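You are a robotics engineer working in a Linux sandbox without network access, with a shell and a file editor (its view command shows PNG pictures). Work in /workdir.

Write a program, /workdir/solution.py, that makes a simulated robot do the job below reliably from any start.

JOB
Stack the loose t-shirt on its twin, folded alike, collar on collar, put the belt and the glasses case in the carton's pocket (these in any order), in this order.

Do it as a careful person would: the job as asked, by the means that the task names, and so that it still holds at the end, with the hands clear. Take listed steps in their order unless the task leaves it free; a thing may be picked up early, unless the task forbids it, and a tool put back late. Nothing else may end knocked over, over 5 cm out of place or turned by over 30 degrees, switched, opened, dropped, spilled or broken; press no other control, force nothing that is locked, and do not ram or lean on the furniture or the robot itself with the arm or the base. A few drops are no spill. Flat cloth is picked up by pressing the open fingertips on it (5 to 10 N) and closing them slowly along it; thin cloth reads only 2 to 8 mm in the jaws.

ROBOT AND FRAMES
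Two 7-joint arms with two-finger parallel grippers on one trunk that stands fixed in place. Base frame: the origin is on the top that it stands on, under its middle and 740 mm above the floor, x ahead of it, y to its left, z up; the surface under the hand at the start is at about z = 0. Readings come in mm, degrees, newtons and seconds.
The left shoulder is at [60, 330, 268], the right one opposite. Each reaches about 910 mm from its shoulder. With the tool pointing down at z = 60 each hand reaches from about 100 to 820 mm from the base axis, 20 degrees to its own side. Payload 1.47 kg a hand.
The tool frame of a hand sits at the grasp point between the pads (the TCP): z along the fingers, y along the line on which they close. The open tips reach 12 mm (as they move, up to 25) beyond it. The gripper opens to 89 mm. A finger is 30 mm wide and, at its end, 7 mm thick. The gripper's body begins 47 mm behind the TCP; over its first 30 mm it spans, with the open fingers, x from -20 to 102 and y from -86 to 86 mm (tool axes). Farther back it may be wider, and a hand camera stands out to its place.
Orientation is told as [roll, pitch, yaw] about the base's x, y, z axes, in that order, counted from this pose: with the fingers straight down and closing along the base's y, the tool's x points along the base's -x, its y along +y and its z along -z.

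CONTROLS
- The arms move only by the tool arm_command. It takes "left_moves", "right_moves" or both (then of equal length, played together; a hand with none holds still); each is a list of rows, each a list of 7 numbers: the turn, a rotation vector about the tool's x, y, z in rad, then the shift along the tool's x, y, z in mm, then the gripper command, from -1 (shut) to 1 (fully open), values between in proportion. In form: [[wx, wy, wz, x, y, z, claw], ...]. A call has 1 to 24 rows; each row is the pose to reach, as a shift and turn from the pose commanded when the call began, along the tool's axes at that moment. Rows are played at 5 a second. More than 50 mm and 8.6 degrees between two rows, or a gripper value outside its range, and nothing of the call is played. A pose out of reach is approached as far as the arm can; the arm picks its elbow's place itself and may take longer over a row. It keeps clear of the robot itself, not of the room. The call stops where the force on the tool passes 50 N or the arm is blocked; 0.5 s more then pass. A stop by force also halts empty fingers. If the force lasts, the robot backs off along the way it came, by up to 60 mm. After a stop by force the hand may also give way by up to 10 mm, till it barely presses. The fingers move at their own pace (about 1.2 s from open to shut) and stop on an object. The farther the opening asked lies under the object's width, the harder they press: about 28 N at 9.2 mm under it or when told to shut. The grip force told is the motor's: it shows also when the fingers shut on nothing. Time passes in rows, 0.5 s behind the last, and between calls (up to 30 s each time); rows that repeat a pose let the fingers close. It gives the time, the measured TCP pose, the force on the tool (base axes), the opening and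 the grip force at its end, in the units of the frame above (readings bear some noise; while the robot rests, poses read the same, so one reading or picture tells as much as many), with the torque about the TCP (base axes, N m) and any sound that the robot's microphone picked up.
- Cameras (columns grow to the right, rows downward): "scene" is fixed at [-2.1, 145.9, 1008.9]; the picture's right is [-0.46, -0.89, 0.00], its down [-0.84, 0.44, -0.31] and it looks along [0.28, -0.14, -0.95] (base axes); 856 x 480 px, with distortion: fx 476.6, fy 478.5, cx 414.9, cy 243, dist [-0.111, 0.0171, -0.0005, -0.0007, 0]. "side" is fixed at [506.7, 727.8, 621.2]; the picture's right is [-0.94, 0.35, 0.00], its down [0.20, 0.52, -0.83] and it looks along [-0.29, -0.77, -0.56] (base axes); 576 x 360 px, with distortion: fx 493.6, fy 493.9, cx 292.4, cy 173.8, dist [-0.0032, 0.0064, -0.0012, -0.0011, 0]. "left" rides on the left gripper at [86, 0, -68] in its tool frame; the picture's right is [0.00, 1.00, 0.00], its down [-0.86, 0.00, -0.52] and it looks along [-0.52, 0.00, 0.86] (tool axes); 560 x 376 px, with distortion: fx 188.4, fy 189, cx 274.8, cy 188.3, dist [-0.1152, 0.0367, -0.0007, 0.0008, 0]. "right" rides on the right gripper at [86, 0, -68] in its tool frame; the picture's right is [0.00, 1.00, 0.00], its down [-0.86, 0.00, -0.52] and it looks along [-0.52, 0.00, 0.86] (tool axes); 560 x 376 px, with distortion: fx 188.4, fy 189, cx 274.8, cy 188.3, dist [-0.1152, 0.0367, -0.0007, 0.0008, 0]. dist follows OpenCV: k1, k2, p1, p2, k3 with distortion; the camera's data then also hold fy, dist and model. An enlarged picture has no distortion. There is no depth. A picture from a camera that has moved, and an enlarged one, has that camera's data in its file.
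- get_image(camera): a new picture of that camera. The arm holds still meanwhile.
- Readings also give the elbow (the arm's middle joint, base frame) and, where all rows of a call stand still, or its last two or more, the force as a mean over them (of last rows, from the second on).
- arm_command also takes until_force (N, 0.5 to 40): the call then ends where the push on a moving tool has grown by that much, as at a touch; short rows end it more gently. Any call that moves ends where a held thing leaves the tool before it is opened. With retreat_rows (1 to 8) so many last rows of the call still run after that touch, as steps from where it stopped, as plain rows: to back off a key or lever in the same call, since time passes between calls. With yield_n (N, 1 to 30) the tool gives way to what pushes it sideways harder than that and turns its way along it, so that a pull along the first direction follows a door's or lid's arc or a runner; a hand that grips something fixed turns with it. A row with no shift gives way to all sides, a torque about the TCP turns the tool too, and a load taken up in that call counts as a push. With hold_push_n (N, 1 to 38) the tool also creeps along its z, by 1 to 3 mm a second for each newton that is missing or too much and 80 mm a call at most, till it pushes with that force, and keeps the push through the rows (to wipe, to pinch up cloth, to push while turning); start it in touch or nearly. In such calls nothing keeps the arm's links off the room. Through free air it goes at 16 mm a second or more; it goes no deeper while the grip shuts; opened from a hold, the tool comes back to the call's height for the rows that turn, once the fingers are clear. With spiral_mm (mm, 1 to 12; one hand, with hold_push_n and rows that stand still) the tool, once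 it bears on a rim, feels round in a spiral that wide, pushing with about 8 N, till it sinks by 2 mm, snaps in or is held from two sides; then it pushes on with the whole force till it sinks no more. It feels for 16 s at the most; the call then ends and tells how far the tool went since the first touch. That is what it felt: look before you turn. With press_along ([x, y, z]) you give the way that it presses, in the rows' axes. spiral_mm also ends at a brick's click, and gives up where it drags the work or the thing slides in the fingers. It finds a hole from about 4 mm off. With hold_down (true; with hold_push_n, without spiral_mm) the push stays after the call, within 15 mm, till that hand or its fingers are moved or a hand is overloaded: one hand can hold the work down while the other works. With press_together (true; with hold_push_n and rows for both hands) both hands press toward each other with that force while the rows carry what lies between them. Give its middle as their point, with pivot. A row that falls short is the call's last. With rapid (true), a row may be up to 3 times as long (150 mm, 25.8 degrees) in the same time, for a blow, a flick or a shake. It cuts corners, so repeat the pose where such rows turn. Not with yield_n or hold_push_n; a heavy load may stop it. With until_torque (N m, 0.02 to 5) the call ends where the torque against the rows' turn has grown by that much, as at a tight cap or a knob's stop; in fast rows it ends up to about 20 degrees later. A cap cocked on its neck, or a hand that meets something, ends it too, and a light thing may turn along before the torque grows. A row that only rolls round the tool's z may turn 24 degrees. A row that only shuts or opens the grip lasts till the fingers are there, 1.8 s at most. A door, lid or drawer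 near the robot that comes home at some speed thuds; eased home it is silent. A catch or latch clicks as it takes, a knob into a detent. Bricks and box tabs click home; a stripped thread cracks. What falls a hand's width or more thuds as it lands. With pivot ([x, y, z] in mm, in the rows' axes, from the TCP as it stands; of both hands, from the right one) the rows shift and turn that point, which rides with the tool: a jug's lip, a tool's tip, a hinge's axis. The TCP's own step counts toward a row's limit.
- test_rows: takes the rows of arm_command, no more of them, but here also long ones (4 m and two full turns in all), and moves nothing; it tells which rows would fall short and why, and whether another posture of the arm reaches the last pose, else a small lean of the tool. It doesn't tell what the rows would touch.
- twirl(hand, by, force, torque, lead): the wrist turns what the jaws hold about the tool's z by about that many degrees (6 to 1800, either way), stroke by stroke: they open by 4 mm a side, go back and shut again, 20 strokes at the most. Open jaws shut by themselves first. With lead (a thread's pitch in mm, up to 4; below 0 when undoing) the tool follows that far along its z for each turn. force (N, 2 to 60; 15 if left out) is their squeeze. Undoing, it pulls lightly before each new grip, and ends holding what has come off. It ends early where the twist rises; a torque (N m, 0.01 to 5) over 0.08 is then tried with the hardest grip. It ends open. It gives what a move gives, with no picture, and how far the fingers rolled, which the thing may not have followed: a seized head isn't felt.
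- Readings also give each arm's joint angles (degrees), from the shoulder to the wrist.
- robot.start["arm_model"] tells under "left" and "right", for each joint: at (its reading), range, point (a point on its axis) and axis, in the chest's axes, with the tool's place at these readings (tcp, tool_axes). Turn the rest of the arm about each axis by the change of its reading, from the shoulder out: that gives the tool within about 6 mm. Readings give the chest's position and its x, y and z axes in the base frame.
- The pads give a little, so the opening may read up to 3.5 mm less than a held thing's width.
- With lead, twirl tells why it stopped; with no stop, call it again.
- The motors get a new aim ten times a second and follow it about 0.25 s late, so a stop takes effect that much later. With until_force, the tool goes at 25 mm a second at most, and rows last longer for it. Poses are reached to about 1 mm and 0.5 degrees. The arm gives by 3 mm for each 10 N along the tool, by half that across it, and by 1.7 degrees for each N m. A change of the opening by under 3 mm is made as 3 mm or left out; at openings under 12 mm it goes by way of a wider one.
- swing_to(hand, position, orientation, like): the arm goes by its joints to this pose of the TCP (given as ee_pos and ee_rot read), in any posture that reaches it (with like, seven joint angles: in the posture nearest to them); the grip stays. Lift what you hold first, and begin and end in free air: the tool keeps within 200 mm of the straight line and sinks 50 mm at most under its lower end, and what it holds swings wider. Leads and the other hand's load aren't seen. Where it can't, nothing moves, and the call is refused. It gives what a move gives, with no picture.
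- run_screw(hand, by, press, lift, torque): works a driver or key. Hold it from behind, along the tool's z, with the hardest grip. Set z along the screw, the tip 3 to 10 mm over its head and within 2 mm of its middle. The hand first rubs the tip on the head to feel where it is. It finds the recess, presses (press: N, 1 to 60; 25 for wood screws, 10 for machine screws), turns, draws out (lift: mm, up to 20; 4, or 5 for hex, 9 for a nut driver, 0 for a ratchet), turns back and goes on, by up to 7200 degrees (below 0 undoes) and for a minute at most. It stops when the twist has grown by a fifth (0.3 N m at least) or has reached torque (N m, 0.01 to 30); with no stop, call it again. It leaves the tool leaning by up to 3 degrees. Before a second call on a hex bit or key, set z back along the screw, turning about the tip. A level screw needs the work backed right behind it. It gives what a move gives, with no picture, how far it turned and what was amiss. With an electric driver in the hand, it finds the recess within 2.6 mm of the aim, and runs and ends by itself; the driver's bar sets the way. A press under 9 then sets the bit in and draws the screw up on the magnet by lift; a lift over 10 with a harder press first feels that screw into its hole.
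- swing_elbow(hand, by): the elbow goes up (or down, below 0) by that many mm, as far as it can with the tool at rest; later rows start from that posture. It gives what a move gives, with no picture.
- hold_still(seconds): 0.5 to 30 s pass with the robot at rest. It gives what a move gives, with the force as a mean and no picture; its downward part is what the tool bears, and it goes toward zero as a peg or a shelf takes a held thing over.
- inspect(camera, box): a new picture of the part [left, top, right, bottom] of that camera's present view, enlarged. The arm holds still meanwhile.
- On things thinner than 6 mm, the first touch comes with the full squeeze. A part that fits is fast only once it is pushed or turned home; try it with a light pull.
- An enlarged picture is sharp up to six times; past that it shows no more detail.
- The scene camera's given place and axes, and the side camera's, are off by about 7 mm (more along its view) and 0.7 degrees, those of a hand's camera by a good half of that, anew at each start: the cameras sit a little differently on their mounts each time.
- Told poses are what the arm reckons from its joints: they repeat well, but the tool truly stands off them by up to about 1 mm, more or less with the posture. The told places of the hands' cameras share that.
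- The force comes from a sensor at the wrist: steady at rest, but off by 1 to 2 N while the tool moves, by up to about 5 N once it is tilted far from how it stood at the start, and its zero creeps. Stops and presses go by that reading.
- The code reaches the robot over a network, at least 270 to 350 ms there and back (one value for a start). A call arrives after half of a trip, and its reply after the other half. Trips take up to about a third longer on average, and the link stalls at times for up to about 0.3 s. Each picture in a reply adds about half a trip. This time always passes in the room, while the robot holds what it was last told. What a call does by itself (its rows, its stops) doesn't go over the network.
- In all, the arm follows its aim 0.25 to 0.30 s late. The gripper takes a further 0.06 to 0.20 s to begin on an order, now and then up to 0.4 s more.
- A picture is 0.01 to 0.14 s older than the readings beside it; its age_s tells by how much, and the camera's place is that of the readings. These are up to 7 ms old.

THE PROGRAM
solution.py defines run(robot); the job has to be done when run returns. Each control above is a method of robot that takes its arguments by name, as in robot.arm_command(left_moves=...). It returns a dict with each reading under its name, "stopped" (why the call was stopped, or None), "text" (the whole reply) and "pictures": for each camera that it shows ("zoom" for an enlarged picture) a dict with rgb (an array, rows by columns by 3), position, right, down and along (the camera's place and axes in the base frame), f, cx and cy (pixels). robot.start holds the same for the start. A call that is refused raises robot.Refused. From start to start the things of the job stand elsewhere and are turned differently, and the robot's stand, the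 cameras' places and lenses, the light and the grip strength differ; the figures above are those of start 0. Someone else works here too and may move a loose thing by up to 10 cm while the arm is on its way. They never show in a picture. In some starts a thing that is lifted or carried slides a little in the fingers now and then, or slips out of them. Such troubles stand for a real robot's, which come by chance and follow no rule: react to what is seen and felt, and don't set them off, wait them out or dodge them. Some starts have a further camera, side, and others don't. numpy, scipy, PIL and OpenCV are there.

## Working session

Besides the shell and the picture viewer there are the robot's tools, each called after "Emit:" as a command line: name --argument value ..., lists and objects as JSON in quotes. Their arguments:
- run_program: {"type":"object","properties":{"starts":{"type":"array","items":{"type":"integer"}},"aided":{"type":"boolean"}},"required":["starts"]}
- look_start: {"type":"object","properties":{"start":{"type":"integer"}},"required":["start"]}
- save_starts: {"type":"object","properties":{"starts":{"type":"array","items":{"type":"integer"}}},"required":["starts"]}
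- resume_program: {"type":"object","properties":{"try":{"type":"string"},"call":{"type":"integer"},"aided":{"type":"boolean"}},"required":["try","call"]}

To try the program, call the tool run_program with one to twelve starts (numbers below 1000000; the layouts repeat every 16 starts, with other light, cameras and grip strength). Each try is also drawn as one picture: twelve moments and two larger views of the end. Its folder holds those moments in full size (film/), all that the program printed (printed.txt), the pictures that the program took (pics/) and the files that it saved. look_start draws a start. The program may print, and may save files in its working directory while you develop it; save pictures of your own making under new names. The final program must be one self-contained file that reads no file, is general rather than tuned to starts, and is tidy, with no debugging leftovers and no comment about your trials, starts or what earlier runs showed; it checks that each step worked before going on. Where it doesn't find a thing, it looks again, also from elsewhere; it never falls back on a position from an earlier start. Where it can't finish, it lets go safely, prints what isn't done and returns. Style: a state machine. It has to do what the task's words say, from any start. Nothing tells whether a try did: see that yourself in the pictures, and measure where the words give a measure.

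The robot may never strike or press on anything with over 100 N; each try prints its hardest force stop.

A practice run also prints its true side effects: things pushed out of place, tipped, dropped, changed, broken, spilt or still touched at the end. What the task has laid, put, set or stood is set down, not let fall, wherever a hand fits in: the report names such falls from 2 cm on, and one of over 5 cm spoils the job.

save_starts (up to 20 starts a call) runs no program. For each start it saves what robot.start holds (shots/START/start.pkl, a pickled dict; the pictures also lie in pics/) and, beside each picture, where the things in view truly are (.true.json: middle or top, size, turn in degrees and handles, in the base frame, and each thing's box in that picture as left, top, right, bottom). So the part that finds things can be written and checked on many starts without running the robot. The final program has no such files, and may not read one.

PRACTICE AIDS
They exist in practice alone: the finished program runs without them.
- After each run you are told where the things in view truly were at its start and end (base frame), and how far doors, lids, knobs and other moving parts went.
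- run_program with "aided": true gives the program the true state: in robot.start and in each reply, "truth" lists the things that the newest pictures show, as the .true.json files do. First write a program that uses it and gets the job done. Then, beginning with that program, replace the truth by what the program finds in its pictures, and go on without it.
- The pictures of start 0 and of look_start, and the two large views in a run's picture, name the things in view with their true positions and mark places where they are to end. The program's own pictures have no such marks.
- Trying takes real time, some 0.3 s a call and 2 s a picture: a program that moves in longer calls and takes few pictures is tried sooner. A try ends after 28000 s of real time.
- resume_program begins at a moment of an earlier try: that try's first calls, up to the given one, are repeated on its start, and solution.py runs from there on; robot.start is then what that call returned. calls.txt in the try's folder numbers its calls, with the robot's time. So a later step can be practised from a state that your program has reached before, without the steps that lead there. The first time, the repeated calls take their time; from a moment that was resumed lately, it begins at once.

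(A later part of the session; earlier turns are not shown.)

Emit:
run_program --starts '[324,323,329,331,344,326,330,337,332,333,334,335]'

```text
start 324: the program ran to its end; ended at 206 s after 74 calls; force stops 0; side effects: none; picture: runs/029_start324/film.png
truly, at the start (base frame, mm): yellow t-shirt middle [518.0, -103.0, 30.0], its own corners (two of the hem, then the upper outer ends) [[482.0, -115.0, 8.0], [510.0, -120.0, 1.0], [567.0, -193.0, 1.0], [500.0, 0.0, 1.0]], the middle of its top edge [563.0, -81.0, 2.0], 21% lying open; belt middle [139.0, 177.0, 13.0], turned -34.0 degrees; carton's pocket top [453.0, 116.0, 4.0], turned -92.0 degrees; glasses case middle [231.0, 173.0, 18.0], turned 179.0 degrees; folded yellow t-shirt middle [456.0, 278.0, 14.0], turned -92.0 degrees; returns carton middle [457.0, 235.0, 23.0], turned -92.0 degrees; scrap tray middle [378.0, 517.0, 20.0], turned -90.0 degrees; little bottle middle [456.0, -501.0, 39.0], turned -120.0 degrees
truly, at the end (base frame, mm): yellow t-shirt middle [400.0, -179.0, 6.0], its own corners (two of the hem, then the upper outer ends) [[549.0, 21.0, 7.0], [645.0, -237.0, 2.0], [360.0, -336.0, 1.0], [274.0, -82.0, 9.0]], the middle of its top edge [211.0, -236.0, 2.0], 88% lying open; belt middle [139.0, 177.0, 13.0], turned -34.0 degrees; carton's pocket top [453.0, 116.0, 4.0], turned -92.0 degrees; glasses case middle [231.0, 173.0, 18.0], turned 179.0 degrees; little bottle middle [324.0, -497.0, 39.0], turned -45.0 degrees; little bottle middle [456.0, -501.0, 39.0], turned -120.0 degrees; soap middle [390.0, -525.0, 28.0], turned -82.0 degrees; nail brush middle [324.0, -565.0, 35.0], turned -96.0 degrees; little bottle middle [456.0, -565.0, 39.0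], turned -95.0 degrees; soap middle [390.0, -605.0, 28.0], turned -96.0 degrees; little bottle middle [456.0, -629.0, 39.0], turned -70.0 degrees; gift box middle [338.0, -565.0, 17.0], turned 0.0 degrees
spread: injected slip

start 323: the program ran to its end; ended at 256 s after 91 calls; force stops 0; side effects: none; picture: runs/029_start323/film.png
truly, at the start (base frame, mm): yellow t-shirt middle [456.0, -105.0, 30.0], its own corners (two of the hem, then the upper outer ends) [[419.0, -113.0, 7.0], [446.0, -121.0, 1.0], [495.0, -200.0, 1.0], [448.0, -1.0, 1.0]], the middle of its top edge [503.0, -88.0, 1.0], 21% lying open; belt middle [217.0, 68.0, 13.0], turned 11.0 degrees; carton's pocket top [457.0, 115.0, 4.0], turned -91.0 degrees; glasses case middle [80.0, 150.0, 18.0], turned -31.0 degrees; folded yellow t-shirt middle [458.0, 277.0, 14.0], turned -92.0 degrees; returns carton middle [460.0, 234.0, 23.0], turned -91.0 degrees; scrap tray middle [328.0, 517.0, 20.0], turned -90.0 degrees
truly, at the end (base frame, mm): yellow t-shirt middle [403.0, -179.0, 5.0], its own corners (two of the hem, then the upper outer ends) [[563.0, 53.0, 2.0], [660.0, -248.0, 5.0], [356.0, -366.0, 11.0], [275.0, -55.0, 1.0]], the middle of its top edge [217.0, -247.0, 2.0], 92% lying open; belt middle [217.0, 68.0, 13.0], turned 11.0 degrees; carton's pocket top [457.0, 115.0, 4.0], turned -91.0 degrees; glasses case middle [80.0, 150.0, 18.0], turned -31.0 degrees; little bottle middle [406.0, -501.0, 39.0], turned -120.0 degrees; soap middle [340.0, -525.0, 28.0], turned -82.0 degrees; little bottle middle [406.0, -565.0, 39.0], turned -95.0 degrees; little bottle middle [274.0, -497.0, 39.0], turned -45.0 degrees; nail brush middle [274.0, -565.0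, 35.0], turned -96.0 degrees; soap middle [340.0, -605.0, 28.0], turned -96.0 degrees; little bottle middle [406.0, -629.0, 39.0], turned -70.0 degrees; gift box middle [288.0, -565.0, 17.0], turned 0.0 degrees
spread: injected slip

start 329: the program ran to its end; ended at 432 s after 154 calls; force stops 0; side effects: none; picture: runs/029_start329/film.png
truly, at the start (base frame, mm): yellow t-shirt middle [456.0, -116.0, 30.0], its own corners (two of the hem, then the upper outer ends) [[428.0, -141.0, 7.0], [455.0, -135.0, 1.0], [536.0, -180.0, 1.0], [399.0, -29.0, 1.0]], the middle of its top edge [489.0, -79.0, 1.0], 21% lying open; belt middle [193.0, 66.0, 13.0], turned -146.0 degrees; carton's pocket top [433.0, 116.0, 4.0], turned -90.0 degrees; glasses case middle [60.0, 162.0, 18.0], turned -151.0 degrees; folded yellow t-shirt middle [431.0, 277.0, 14.0], turned -91.0 degrees; returns carton middle [433.0, 235.0, 23.0], turned -90.0 degrees; scrap tray middle [378.0, 517.0, 20.0], turned -90.0 degrees
truly, at the end (base frame, mm): yellow t-shirt middle [410.0, -185.0, 6.0], its own corners (two of the hem, then the upper outer ends) [[548.0, 48.0, 2.0], [628.0, -239.0, 1.0], [402.0, -360.0, 1.0], [265.0, -57.0, 2.0]], the middle of its top edge [237.0, -275.0, 2.0], 86% lying open; belt middle [193.0, 66.0, 13.0], turned -146.0 degrees; carton's pocket top [433.0, 116.0, 4.0], turned -90.0 degrees; glasses case middle [60.0, 162.0, 18.0], turned -151.0 degrees; little bottle middle [324.0, -497.0, 39.0], turned -45.0 degrees; little bottle middle [456.0, -501.0, 39.0], turned -120.0 degrees; soap middle [390.0, -525.0, 28.0], turned -82.0 degrees; nail brush middle [324.0, -565.0, 35.0], turned -96.0 degrees; little bottle middle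 [456.0, -565.0, 39.0], turned -95.0 degrees; soap middle [390.0, -605.0, 28.0], turned -96.0 degrees; little bottle middle [456.0, -629.0, 39.0], turned -70.0 degrees; gift box middle [338.0, -565.0, 17.0], turned 0.0 degrees

start 331: the program ran to its end; ended at 626 s after 231 calls; force stops 0; side effects: none; picture: runs/029_start331/film.png
truly, at the start (base frame, mm): yellow t-shirt middle [429.0, 187.0, 30.0], its own corners (two of the hem, then the upper outer ends) [[392.0, 180.0, 7.0], [418.0, 171.0, 1.0], [465.0, 91.0, 1.0], [425.0, 291.0, 1.0]], the middle of its top edge [477.0, 202.0, 1.0], 21% lying open; belt middle [178.0, 378.0, 13.0], turned -170.0 degrees; carton's pocket top [421.0, 417.0, 4.0], turned -89.0 degrees; glasses case middle [78.0, 536.0, 18.0], turned -162.0 degrees; little bottle middle [456.0, -201.0, 39.0], turned -120.0 degrees; soap middle [390.0, -225.0, 28.0], turned -82.0 degrees; little bottle middle [324.0, -197.0, 39.0], turned -45.0 degrees; little bottle middle [456.0, -265.0, 39.0], turned -95.0 degrees; nail brush middle [324.0, -265.0, 35.0], turned -96.0 degrees; soap middle [390.0, -305.0, 28.0], turned -96.0 degrees; little bottle middle [456.0, -329.0, 39.0], turned -70.0 degrees
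truly, at the end (base frame, mm): yellow t-shirt middle [431.0, 101.0, 6.0], its own corners (two of the hem, then the upper outer ends) [[605.0, 221.0, 2.0], [554.0, -80.0, 7.0], [299.0, -29.0, 1.0], [370.0, 269.0, 1.0]], the middle of its top edge [250.0, 142.0, 2.0], 82% lying open; belt middle [178.0, 378.0, 13.0], turned -170.0 degrees; carton's pocket top [421.0, 417.0, 4.0], turned -89.0 degrees; glasses case middle [78.0, 536.0, 18.0], turned -162.0 degrees; little bottle middle [456.0, -329.0, 39.0], turned -70.0 degrees; pink towel middle [338.0, -546.0, 4.0], its own corners [[188.0, -402.0, 3.0], [196.0, -680.0, 7.0], [487.0, -693.0, 3.0], [487.0, -397.0, 3.0]], 97% lying open; soap middle [390.0, -305.0, 28.0], turned -96.0 degrees; nail brush middle [324.0, -265.0, 35.0], turned -96.0 degrees; little bottle middle [456.0, -265.0, 39.0], turned -95.0 degrees; soap middle [390.0, -225.0, 28.0], turned -82.0 degrees; gift box middle [338.0, -265.0, 17.0], turned 0.0 degrees; little bottle middle [324.0, -197.0, 39.0], turned -45.0 degrees; little bottle middle [456.0, -201.0, 39.0], turned -120.0 degrees
return_carton: the fingers did not get round the carton's wall

start 344: the program ran to its end; ended at 598 s after 263 calls; force stops 0; side effects: ret carton was pushed out of place; picture: runs/029_start344/film.png
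truly, at the start (base frame, mm): yellow t-shirt middle [521.0, 205.0, 30.0], its own corners (two of the hem, then the upper outer ends) [[494.0, 179.0, 8.0], [521.0, 186.0, 1.0], [604.0, 145.0, 1.0], [460.0, 290.0, 1.0]], the middle of its top edge [552.0, 244.0, 1.0], 21% lying open; belt middle [140.0, 600.0, 13.0], turned 1.0 degrees; carton's pocket top [424.0, 409.0, 4.0], turned -91.0 degrees; glasses case middle [180.0, 440.0, 18.0], turned -99.0 degrees; little bottle middle [324.0, -197.0, 39.0], turned -45.0 degrees; little bottle middle [456.0, -201.0, 39.0], turned -120.0 degrees; soap middle [390.0, -225.0, 28.0], turned -82.0 degrees; scrap tray middle [378.0, 817.0, 20.0], turned -90.0 degrees; nail brush middle [324.0, -265.0, 35.0], turned -96.0 degrees; little bottle middle [456.0, -265.0, 39.0], turned -95.0 degrees; gift box middle [338.0, -265.0, 17.0], turned 0.0 degrees
truly, at the end (base frame, mm): yellow t-shirt middle [349.0, 56.0, 23.0], its own corners (two of the hem, then the upper outer ends) [[377.0, 25.0, 2.0], [433.0, 62.0, 2.0], [347.0, -16.0, 1.0], [327.0, 25.0, 65.0]], the middle of its top edge [261.0, 77.0, 2.0], 24% lying open; belt middle [140.0, 600.0, 13.0], turned 1.0 degrees; carton's pocket top [423.0, 188.0, 4.0], turned -91.0 degrees; glasses case middle [180.0, 440.0, 18.0], turned -99.0 degrees; folded yellow t-shirt middle [422.0, 350.0, 14.0], turned -91.0 degrees; little bottle middle [456.0, -329.0, 39.0], turned -70.0 degrees; pink towel middle [339.0, -546.0, 4.0], its own corners [[188.0, -402.0, 3.0], [196.0, -680.0, 7.0], [487.0, -693.0, 3.0], [487.0, -397.0, 3.0]], 97% lying open; soap middle [390.0, -305.0, 28.0], turned -96.0 degrees; returns carton middle [424.0, 307.0, 23.0], turned -91.0 degrees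; nail brush middle [324.0, -265.0, 35.0], turned -96.0 degrees; little bottle middle [456.0, -265.0, 39.0], turned -95.0 degrees; soap middle [390.0, -225.0, 28.0], turned -82.0 degrees; gift box middle [338.0, -265.0, 17.0], turned 0.0 degrees; little bottle middle [324.0, -197.0, 39.0], turned -45.0 degrees; little bottle middle [456.0, -201.0, 39.0], turned -120.0 degrees
land_strip: injected slip
return_carton: the carton is not seen whole
return_carton: the carton is not seen whole
return_carton: the carton is not seen whole
return_carton: the carton is not seen whole
return_carton: the carton is not seen whole
return_carton: the carton is not seen whole
return_carton: the carton is not seen whole
Not done: the t-shirt is not stacked neatly on its twin.
Not done: the glasses case is not in the pocket.
Not done: the belt is not in the pocket.

start 326: the program ran to its end; ended at 364 s after 130 calls; force stops 0; side effects: none; picture: runs/029_start326/film.png
truly, at the start (base frame, mm): yellow t-shirt middle [490.0, -109.0, 30.0], its own corners (two of the hem, then the upper outer ends) [[452.0, -110.0, 8.0], [476.0, -123.0, 1.0], [510.0, -210.0, 1.0], [502.0, -6.0, 1.0]], the middle of its top edge [539.0, -101.0, 1.0], 21% lying open; belt middle [187.0, 109.0, 13.0], turned -90.0 degrees; carton's pocket top [436.0, 104.0, 4.0], turned -89.0 degrees; glasses case middle [186.0, 244.0, 18.0], turned -31.0 degrees; folded yellow t-shirt middle [431.0, 266.0, 14.0], turned -90.0 degrees; returns carton middle [434.0, 223.0, 23.0], turned -89.0 degrees; scrap tray middle [378.0, 517.0, 20.0], turned -90.0 degrees; blue roller middle [398.0, 654.0, 40.0], turned -90.0 degrees
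truly, at the end (base frame, mm): yellow t-shirt middle [417.0, -185.0, 5.0], its own corners (two of the hem, then the upper outer ends) [[557.0, 36.0, 2.0], [653.0, -235.0, 2.0], [415.0, -368.0, 1.0], [277.0, -80.0, 1.0]], the middle of its top edge [233.0, -253.0, 2.0], 87% lying open; belt middle [187.0, 109.0, 13.0], turned -90.0 degrees; carton's pocket top [436.0, 104.0, 4.0], turned -89.0 degrees; glasses case middle [186.0, 244.0, 18.0], turned -31.0 degrees; little bottle middle [324.0, -497.0, 39.0], turned -45.0 degrees; little bottle middle [456.0, -501.0, 39.0], turned -120.0 degrees; soap middle [390.0, -525.0, 28.0], turned -82.0 degrees; nail brush middle [324.0, -565.0, 35.0], turned -96.0 degrees; little bottle middle [456.0, -565.0, 39.0], turned -95.0 degrees; soap middle [390.0, -605.0, 28.0], turned -96.0 degrees; little bottle middle [456.0, -629.0, 39.0], turned -70.0 degrees; gift box middle [338.0, -565.0, 17.0], turned 0.0 degrees
fold_second_side: injected slip

start 330: the program ran to its end; ended at 559 s after 178 calls; force stops 0; side effects: none; picture: runs/029_start330/film.png
truly, at the start (base frame, mm): yellow t-shirt middle [489.0, -102.0, 30.0], its own corners (two of the hem, then the upper outer ends) [[460.0, -126.0, 8.0], [487.0, -121.0, 1.0], [567.0, -170.0, 1.0], [436.0, -13.0, 1.0]], the middle of its top edge [524.0, -66.0, 1.0], 21% lying open; belt middle [158.0, 17.0, 13.0], turned 46.0 degrees; carton's pocket top [412.0, 118.0, 4.0], turned -89.0 degrees; glasses case middle [89.0, 174.0, 18.0], turned 16.0 degrees; returns carton middle [410.0, 237.0, 23.0], turned -89.0 degrees; folded yellow t-shirt middle [407.0, 280.0, 14.0], turned -90.0 degrees; little bottle middle [456.0, -501.0,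 39.0], turned -120.0 degrees; little bottle middle [324.0, -497.0, 39.0], turned -45.0 degrees; soap middle [390.0, -525.0, 28.0], turned -82.0 degrees
truly, at the end (base frame, mm): yellow t-shirt middle [423.0, -149.0, 22.0], its own corners (two of the hem, then the upper outer ends) [[500.0, -131.0, 2.0], [488.0, -222.0, 5.0], [443.0, -277.0, 6.0], [273.0, 24.0, 12.0]], the middle of its top edge [360.0, -178.0, 18.0], 32% lying open; belt middle [158.0, 17.0, 13.0], turned 46.0 degrees; carton's pocket top [412.0, 118.0, 4.0], turned -89.0 degrees; glasses case middle [89.0, 174.0, 18.0], turned 16.0 degrees; little bottle middle [324.0, -497.0, 39.0], turned -45.0 degrees; little bottle middle [456.0, -501.0, 39.0], turned -120.0 degrees; soap middle [390.0, -525.0, 28.0], turned -82.0 degrees; nail brush middle [324.0, -565.0, 35.0], turned -96.0 degrees; little bottle middle [456.0, -565.0, 39.0], turned -95.0 degrees; soap middle [390.0, -605.0, 28.0], turned -96.0 degrees; little bottle middle [456.0, -629.0, 39.0], turned -70.0 degrees; gift box middle [338.0, -565.0, 17.0], turned 0.0 degrees
flatten: a move ended early (out of reach)

start 337: the program ran to its end; ended at 545 s after 180 calls; force stops 0; side effects: none; picture: runs/029_start337/film.png
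truly, at the start (base frame, mm): yellow t-shirt middle [431.0, 84.0, 30.0], its own corners (two of the hem, then the upper outer ends) [[404.0, 58.0, 8.0], [431.0, 65.0, 1.0], [514.0, 22.0, 1.0], [372.0, 169.0, 1.0]], the middle of its top edge [463.0, 123.0, 1.0], 22% lying open; belt middle [192.0, 356.0, 13.0], turned -164.0 degrees; carton's pocket top [463.0, 307.0, 4.0], turned -92.0 degrees; glasses case middle [210.0, 522.0, 18.0], turned 22.0 degrees; little bottle middle [456.0, -301.0, 39.0], turned -120.0 degrees; scrap tray middle [378.0, 717.0, 20.0], turned -90.0 degrees; guide bar middle [311.0, 985.0, 54.0], turned -90.0 degrees; little bottle middle [324.0, -297.0, 39.0], turned -45.0 degrees; blue roller middle [398.0, 854.0, 40.0], turned -90.0 degrees; soap middle [390.0, -325.0, 28.0], turned -82.0 degrees; blue roller middle [398.0, 906.0, 40.0], turned -90.0 degrees
truly, at the end (base frame, mm): yellow t-shirt middle [446.0, 21.0, 6.0], its own corners (two of the hem, then the upper outer ends) [[578.0, -161.0, 10.0], [574.0, 146.0, 13.0], [363.0, 186.0, 6.0], [342.0, -161.0, 2.0]], the middle of its top edge [273.0, 55.0, 2.0], 78% lying open; belt middle [192.0, 356.0, 13.0], turned -164.0 degrees; carton's pocket top [463.0, 307.0, 4.0], turned -92.0 degrees; glasses case middle [210.0, 522.0, 18.0], turned 22.0 degrees; little bottle middle [456.0, -429.0, 39.0], turned -70.0 degrees; soap middle [390.0, -405.0, 28.0], turned -96.0 degrees; nail brush middle [324.0, -365.0, 35.0], turned -96.0 degrees; little bottle middle [456.0, -365.0, 39.0], turned -95.0 degrees; soap middle [390.0, -325.0, 28.0], turned -82.0 degrees; little bottle middle [324.0, -297.0, 39.0], turned -45.0 degrees; little bottle middle [456.0, -301.0, 39.0],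 turned -120.0 degrees; gift box middle [338.0, -365.0, 17.0], turned 0.0 degrees; pink towel middle [338.0, -646.0, 4.0], its own corners [[188.0, -502.0, 3.0], [196.0, -780.0, 7.0], [487.0, -793.0, 3.0], [487.0, -497.0, 3.0]], 97% lying open

start 332: the program ran to its end; ended at 193 s after 77 calls; force stops 0; side effects: none; picture: runs/029_start332/film.png
truly, at the start (base frame, mm): yellow t-shirt middle [532.0, -78.0, 30.0], its own corners (two of the hem, then the upper outer ends) [[502.0, -101.0, 8.0], [529.0, -97.0, 1.0], [607.0, -149.0, 1.0], [482.0, 13.0, 1.0]], the middle of its top edge [568.0, -44.0, 1.0], 21% lying open; belt middle [89.0, 180.0, 13.0], turned -5.0 degrees; carton's pocket top [514.0, 114.0, 4.0], turned -90.0 degrees; glasses case middle [231.0, 212.0, 18.0], turned 170.0 degrees; folded yellow t-shirt middle [511.0, 276.0, 14.0], turned -90.0 degrees; returns carton middle [514.0, 233.0, 23.0], turned -90.0 degrees; scrap tray middle [378.0, 517.0, 20.0], turned -90.0 degrees; blue roller middle [398.0, 654.0, 40.0], turned -90.0 degrees; blue roller middle [398.0, 706.0, 40.0], turned -90.0 degrees
truly, at the end (base frame, mm): yellow t-shirt middle [402.0, -183.0, 5.0], its own corners (two of the hem, then the upper outer ends) [[553.0, 37.0, 15.0], [651.0, -241.0, 15.0], [368.0, -358.0, 1.0], [268.0, -58.0, 1.0]], the middle of its top edge [212.0, -246.0, 2.0], 92% lying open; belt middle [89.0, 180.0, 13.0], turned -5.0 degrees; carton's pocket top [514.0, 114.0, 4.0], turned -90.0 degrees; glasses case middle [231.0, 212.0, 18.0], turned 170.0 degrees; little bottle middle [324.0, -497.0, 39.0], turned -45.0 degrees; little bottle middle [456.0, -501.0, 39.0], turned -120.0 degrees; soap middle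 [390.0, -525.0, 28.0], turned -82.0 degrees; nail brush middle [324.0, -565.0, 35.0], turned -96.0 degrees; little bottle middle [456.0, -565.0, 39.0], turned -95.0 degrees; soap middle [390.0, -605.0, 28.0], turned -96.0 degrees; little bottle middle [456.0, -629.0, 39.0], turned -70.0 degrees; gift box middle [338.0, -565.0, 17.0], turned 0.0 degrees
spread: the fingers caught no cloth

start 333: the program ran to its end; ended at 183 s after 78 calls; force stops 0; side effects: none; picture: runs/029_start333/film.png
truly, at the start (base frame, mm): yellow t-shirt middle [459.0, -116.0, 30.0], its own corners (two of the hem, then the upper outer ends) [[425.0, -133.0, 8.0], [452.0, -135.0, 1.0], [519.0, -200.0, 1.0], [426.0, -17.0, 1.0]], the middle of its top edge [500.0, -89.0, 1.0], 21% lying open; belt middle [101.0, 72.0, 13.0], turned -163.0 degrees; carton's pocket top [421.0, 106.0, 4.0], turned -92.0 degrees; glasses case middle [88.0, 187.0, 18.0], turned -106.0 degrees; folded yellow t-shirt middle [424.0, 268.0, 14.0], turned -93.0 degrees; returns carton middle [425.0, 225.0, 23.0], turned -92.0 degrees; scrap tray middle [328.0, 517.0, 20.0], turned -90.0 degrees
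truly, at the end (base frame, mm): yellow t-shirt middle [400.0, -192.0, 4.0], its own corners (two of the hem, then the upper outer ends) [[552.0, 37.0, 4.0], [646.0, -242.0, 17.0], [384.0, -350.0, 1.0], [256.0, -82.0, 1.0]], the middle of its top edge [213.0, -263.0, 2.0], 92% lying open; belt middle [101.0, 72.0, 13.0], turned -163.0 degrees; carton's pocket top [421.0, 106.0, 4.0], turned -92.0 degrees; glasses case middle [88.0, 187.0, 18.0], turned -106.0 degrees; little bottle middle [406.0, -501.0, 39.0], turned -120.0 degrees; soap middle [340.0, -525.0, 28.0], turned -82.0 degrees; little bottle middle [406.0, -565.0, 39.0], turned -95.0 degrees; little bottle middle [274.0, -497.0, 39.0], turned -45.0 degrees; nail brush middle [274.0, -565.0, 35.0], turned -96.0 degrees; soap middle [340.0, -605.0, 28.0], turned -96.0 degrees; little bottle middle [406.0, -629.0, 39.0], turned -70.0 degrees; gift box middle [288.0, -565.0, 17.0], turned 0.0 degrees
flatten: the fingers caught no cloth

start 334: the program ran to its end; ended at 153 s after 60 calls; force stops 1, the hardest at 50 N; side effects: none; picture: runs/029_start334/film.png
truly, at the start (base frame, mm): yellow t-shirt middle [467.0, -48.0, 30.0], its own corners (two of the hem, then the upper outer ends) [[431.0, -60.0, 7.0], [459.0, -65.0, 1.0], [516.0, -138.0, 1.0], [449.0, 55.0, 1.0]], the middle of its top edge [512.0, -26.0, 1.0], 22% lying open; belt middle [172.0, 134.0, 13.0], turned -139.0 degrees; carton's pocket top [503.0, 161.0, 4.0], turned -86.0 degrees; glasses case middle [257.0, 268.0, 18.0], turned -42.0 degrees; folded yellow t-shirt middle [489.0, 322.0, 14.0], turned -86.0 degrees; returns carton middle [495.0, 279.0, 23.0], turned -86.0 degrees; scrap tray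 middle [378.0, 567.0, 20.0], turned -90.0 degrees; blue roller middle [398.0, 704.0, 40.0], turned -90.0 degrees
truly, at the end (base frame, mm): yellow t-shirt middle [402.0, -150.0, 5.0], its own corners (two of the hem, then the upper outer ends) [[569.0, 64.0, 2.0], [637.0, -234.0, 4.0], [371.0, -332.0, 1.0], [271.0, -23.0, 1.0]], the middle of its top edge [209.0, -203.0, 2.0], 91% lying open; belt middle [172.0, 134.0, 13.0], turned -139.0 degrees; carton's pocket top [504.0, 160.0, 4.0], turned -86.0 degrees; glasses case middle [257.0, 268.0, 18.0], turned -42.0 degrees; little bottle middle [324.0, -447.0, 39.0], turned -45.0 degrees; soap middle [390.0, -475.0, 28.0], turned -82.0 degrees; nail brush middle [324.0, -515.0, 35.0], turned -96.0 degrees; little bottle middle [456.0, -451.0, 39.0], turned -120.0 degrees; little bottle middle [456.0, -515.0, 39.0], turned -95.0 degrees; soap middle [390.0, -555.0, 28.0], turned -96.0 degrees; little bottle middle [456.0, -579.0, 39.0], turned -70.0 degrees; gift box middle [338.0, -515.0, 17.0], turned 0.0 degrees
fold_first_side: a move ended early (stopped in row 5 (left hand): the force on the tool passed its limit at 50 N (the readings are from after the stop); the commanded pose is now the measured one)

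start 335: the program ran to its end; ended at 457 s after 197 calls; force stops 0; side effects: none; picture: runs/029_start335/film.png
truly, at the start (base frame, mm): yellow t-shirt middle [487.0, -119.0, 30.0], its own corners (two of the hem, then the upper outer ends) [[456.0, -142.0, 8.0], [484.0, -138.0, 1.0], [561.0, -191.0, 1.0], [439.0, -27.0, 1.0]], the middle of its top edge [523.0, -85.0, 1.0], 21% lying open; belt middle [221.0, 90.0, 13.0], turned 105.0 degrees; carton's pocket top [431.0, 114.0, 4.0], turned -93.0 degrees; glasses case middle [89.0, 192.0, 18.0], turned 180.0 degrees; folded yellow t-shirt middle [437.0, 276.0, 14.0], turned -94.0 degrees; returns carton middle [437.0, 233.0, 23.0], turned -93.0 degrees; scrap tray middle [378.0, 517.0, 20.0], turned -90.0 degrees
truly, at the end (base frame, mm): yellow t-shirt middle [444.0, 284.0, 36.0], its own corners (two of the hem, then the upper outer ends) [[515.0, 292.0, 33.0], [527.0, 263.0, 36.0], [496.0, 232.0, 35.0], [513.0, 323.0, 38.0]], the middle of its top edge [555.0, 264.0, 18.0], 28% lying open; belt middle [358.0, 121.0, 17.0], turned 72.0 degrees; carton's pocket top [431.0, 114.0, 4.0], turned -93.0 degrees; glasses case middle [488.0, 112.0, 22.0], turned -94.0 degrees; little bottle middle [324.0, -497.0, 39.0], turned -45.0 degrees; little bottle middle [456.0, -501.0, 39.0], turned -120.0 degrees; soap middle [390.0, -525.0, 28.0], turned -82.0 degrees; nail brush middle [324.0, -565.0, 35.0], turned -96.0 degrees; little bottle middle [456.0, -565.0, 39.0], turned -95.0 degrees; scrap tray middle [378.0, 517.0, 20.0], turned -90.0 degrees; soap middle [390.0, -605.0, 28.0], turned -96.0 degrees; little bottle middle [456.0, -629.0, 39.0], turned -70.0 degrees; gift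 box middle [338.0, -565.0, 17.0], turned 0.0 degrees; folded yellow t-shirt middle [438.0, 275.0, 14.0], turned -94.0 degrees; blue roller middle [398.0, 654.0, 40.0], turned -90.0 degrees; returns carton middle [437.0, 233.0, 23.0], turned -93.0 degrees
lift_strip: the fingers caught no cloth
```

```bash
cd /workdir; ls; ls dev; wc -l dev/core.py dev/see.py dev/job.py; cat dev/var.py
```

```text
dev
pics
runs
shots
solution.py
start0
v
build.sh
core.py
core_014.py
core_018.py
core_027.py
curlchk.py
dbg.py
dbg2.py
e1.py
e10.py
e11.py
e12.py
e13.py
e14.py
e15.py
e2.py
e3.py
e4.py
e5.py
e6.py
e7.py
e8.py
e9.py
edlib.py
exp.py
halfchk.py
height.py
ik.py
job.py
job_014.py
job_018.py
job_020.py
job_021.py
job_022.py
job_023.py
job_024.py
job_027.py
lib.py
lib0.py
mock.py
mock2.py
mos.py
nth.py
pile.py
raw.py
see.py
seq.py
sheet.py
st.py
sum.py
tops.py
var.py
vis.py
x.py
  315 dev/core.py
  121 dev/see.py
  733 dev/job.py
 1169 total
F={324:('spread',2,2,'right'),323:('spread',2,3,'left'),329:('bad',),331:('bad',),344:('land_strip',2,4,'right'),326:('fold_second_side',1,4,'left'),
   330:('flip',),337:('flip',),332:('moved',1,(-40,60)),333:('moved',2,(-60,-50)),334:('moved',3,(30,60)),335:('moved',5,(-50,-50))}
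STARTS=list(F)
def inject(J,state,k,n,hand,limit=330):
    carry=J.arms.carry; S=dict(c=0,t=None)
    def cur():
        fr=sys._getframe(); names=[]
        while fr: names.append(fr.f_code.co_name); fr=fr.f_back
        return names[names.index('run')-1]
    def c(paths,step=45):
        if S['t'] is None and cur()==state:
            S['c']+=1
            if S['c']==k:
                carry({h:p[:n] for h,p in paths.items()},step); J.arms.go(hand,opening=30); S['t']=J.arms.reply['time_s']
                raise Trouble('injected slip')
        carry(paths,step)
    J.arms.carry=c
    rs=J.read_shirt
    def read_shirt():
        nx=rs()
        if S['t'] is not None and (nx.__name__ in TUNE.get('until',('fold_first_side',)) or J.arms.reply['time_s']>S['t']+limit): LOG('END',nx.__name__); raise Stop
        return nx
    J.read_shirt=read_shirt
    return S
def bad(J):
    S=inject(J,None,0,0,0,330)
    def pat(): return J.check_stack
    J.pat=pat
    def after(job):
        job.neat=False; S['t']=J.arms.reply['time_s']
    globals()['AFTER']=after
def flip(J):
    S=inject(J,None,0,0,0,420); rs=J.read_shirt
    def read_shirt():
        nx=rs()
        if S['t'] is None and nx.__name__=='fold_first_side': S['t']=J.arms.reply['time_s']; return J.turn_over
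        return nx
    J.read_shirt=read_shirt
def moved(J,k,d):
    S=inject(J,None,0,0,0,300); rs=J.read_shirt
    def read_shirt():
        nx=rs()
        if S['t'] is None and J.visits['read_shirt']==k:
            S['t']=J.arms.reply['time_s']; LOG('TROUBLE moved'); J.shirt.origin=J.shirt.origin+d; J.shirt.outline=J.shirt.outline+d; J.plan.xy=J.plan.xy+d
        return nx
    J.read_shirt=read_shirt
def VARIANT(n):
    f=F.get(n)
    if f is None: return {}
    if f[0] in('bad','flip','moved'): return dict(hook=lambda J: globals()[f[0]](J,*f[1:]))
    return dict(hook=lambda J: inject(J,*f))
```

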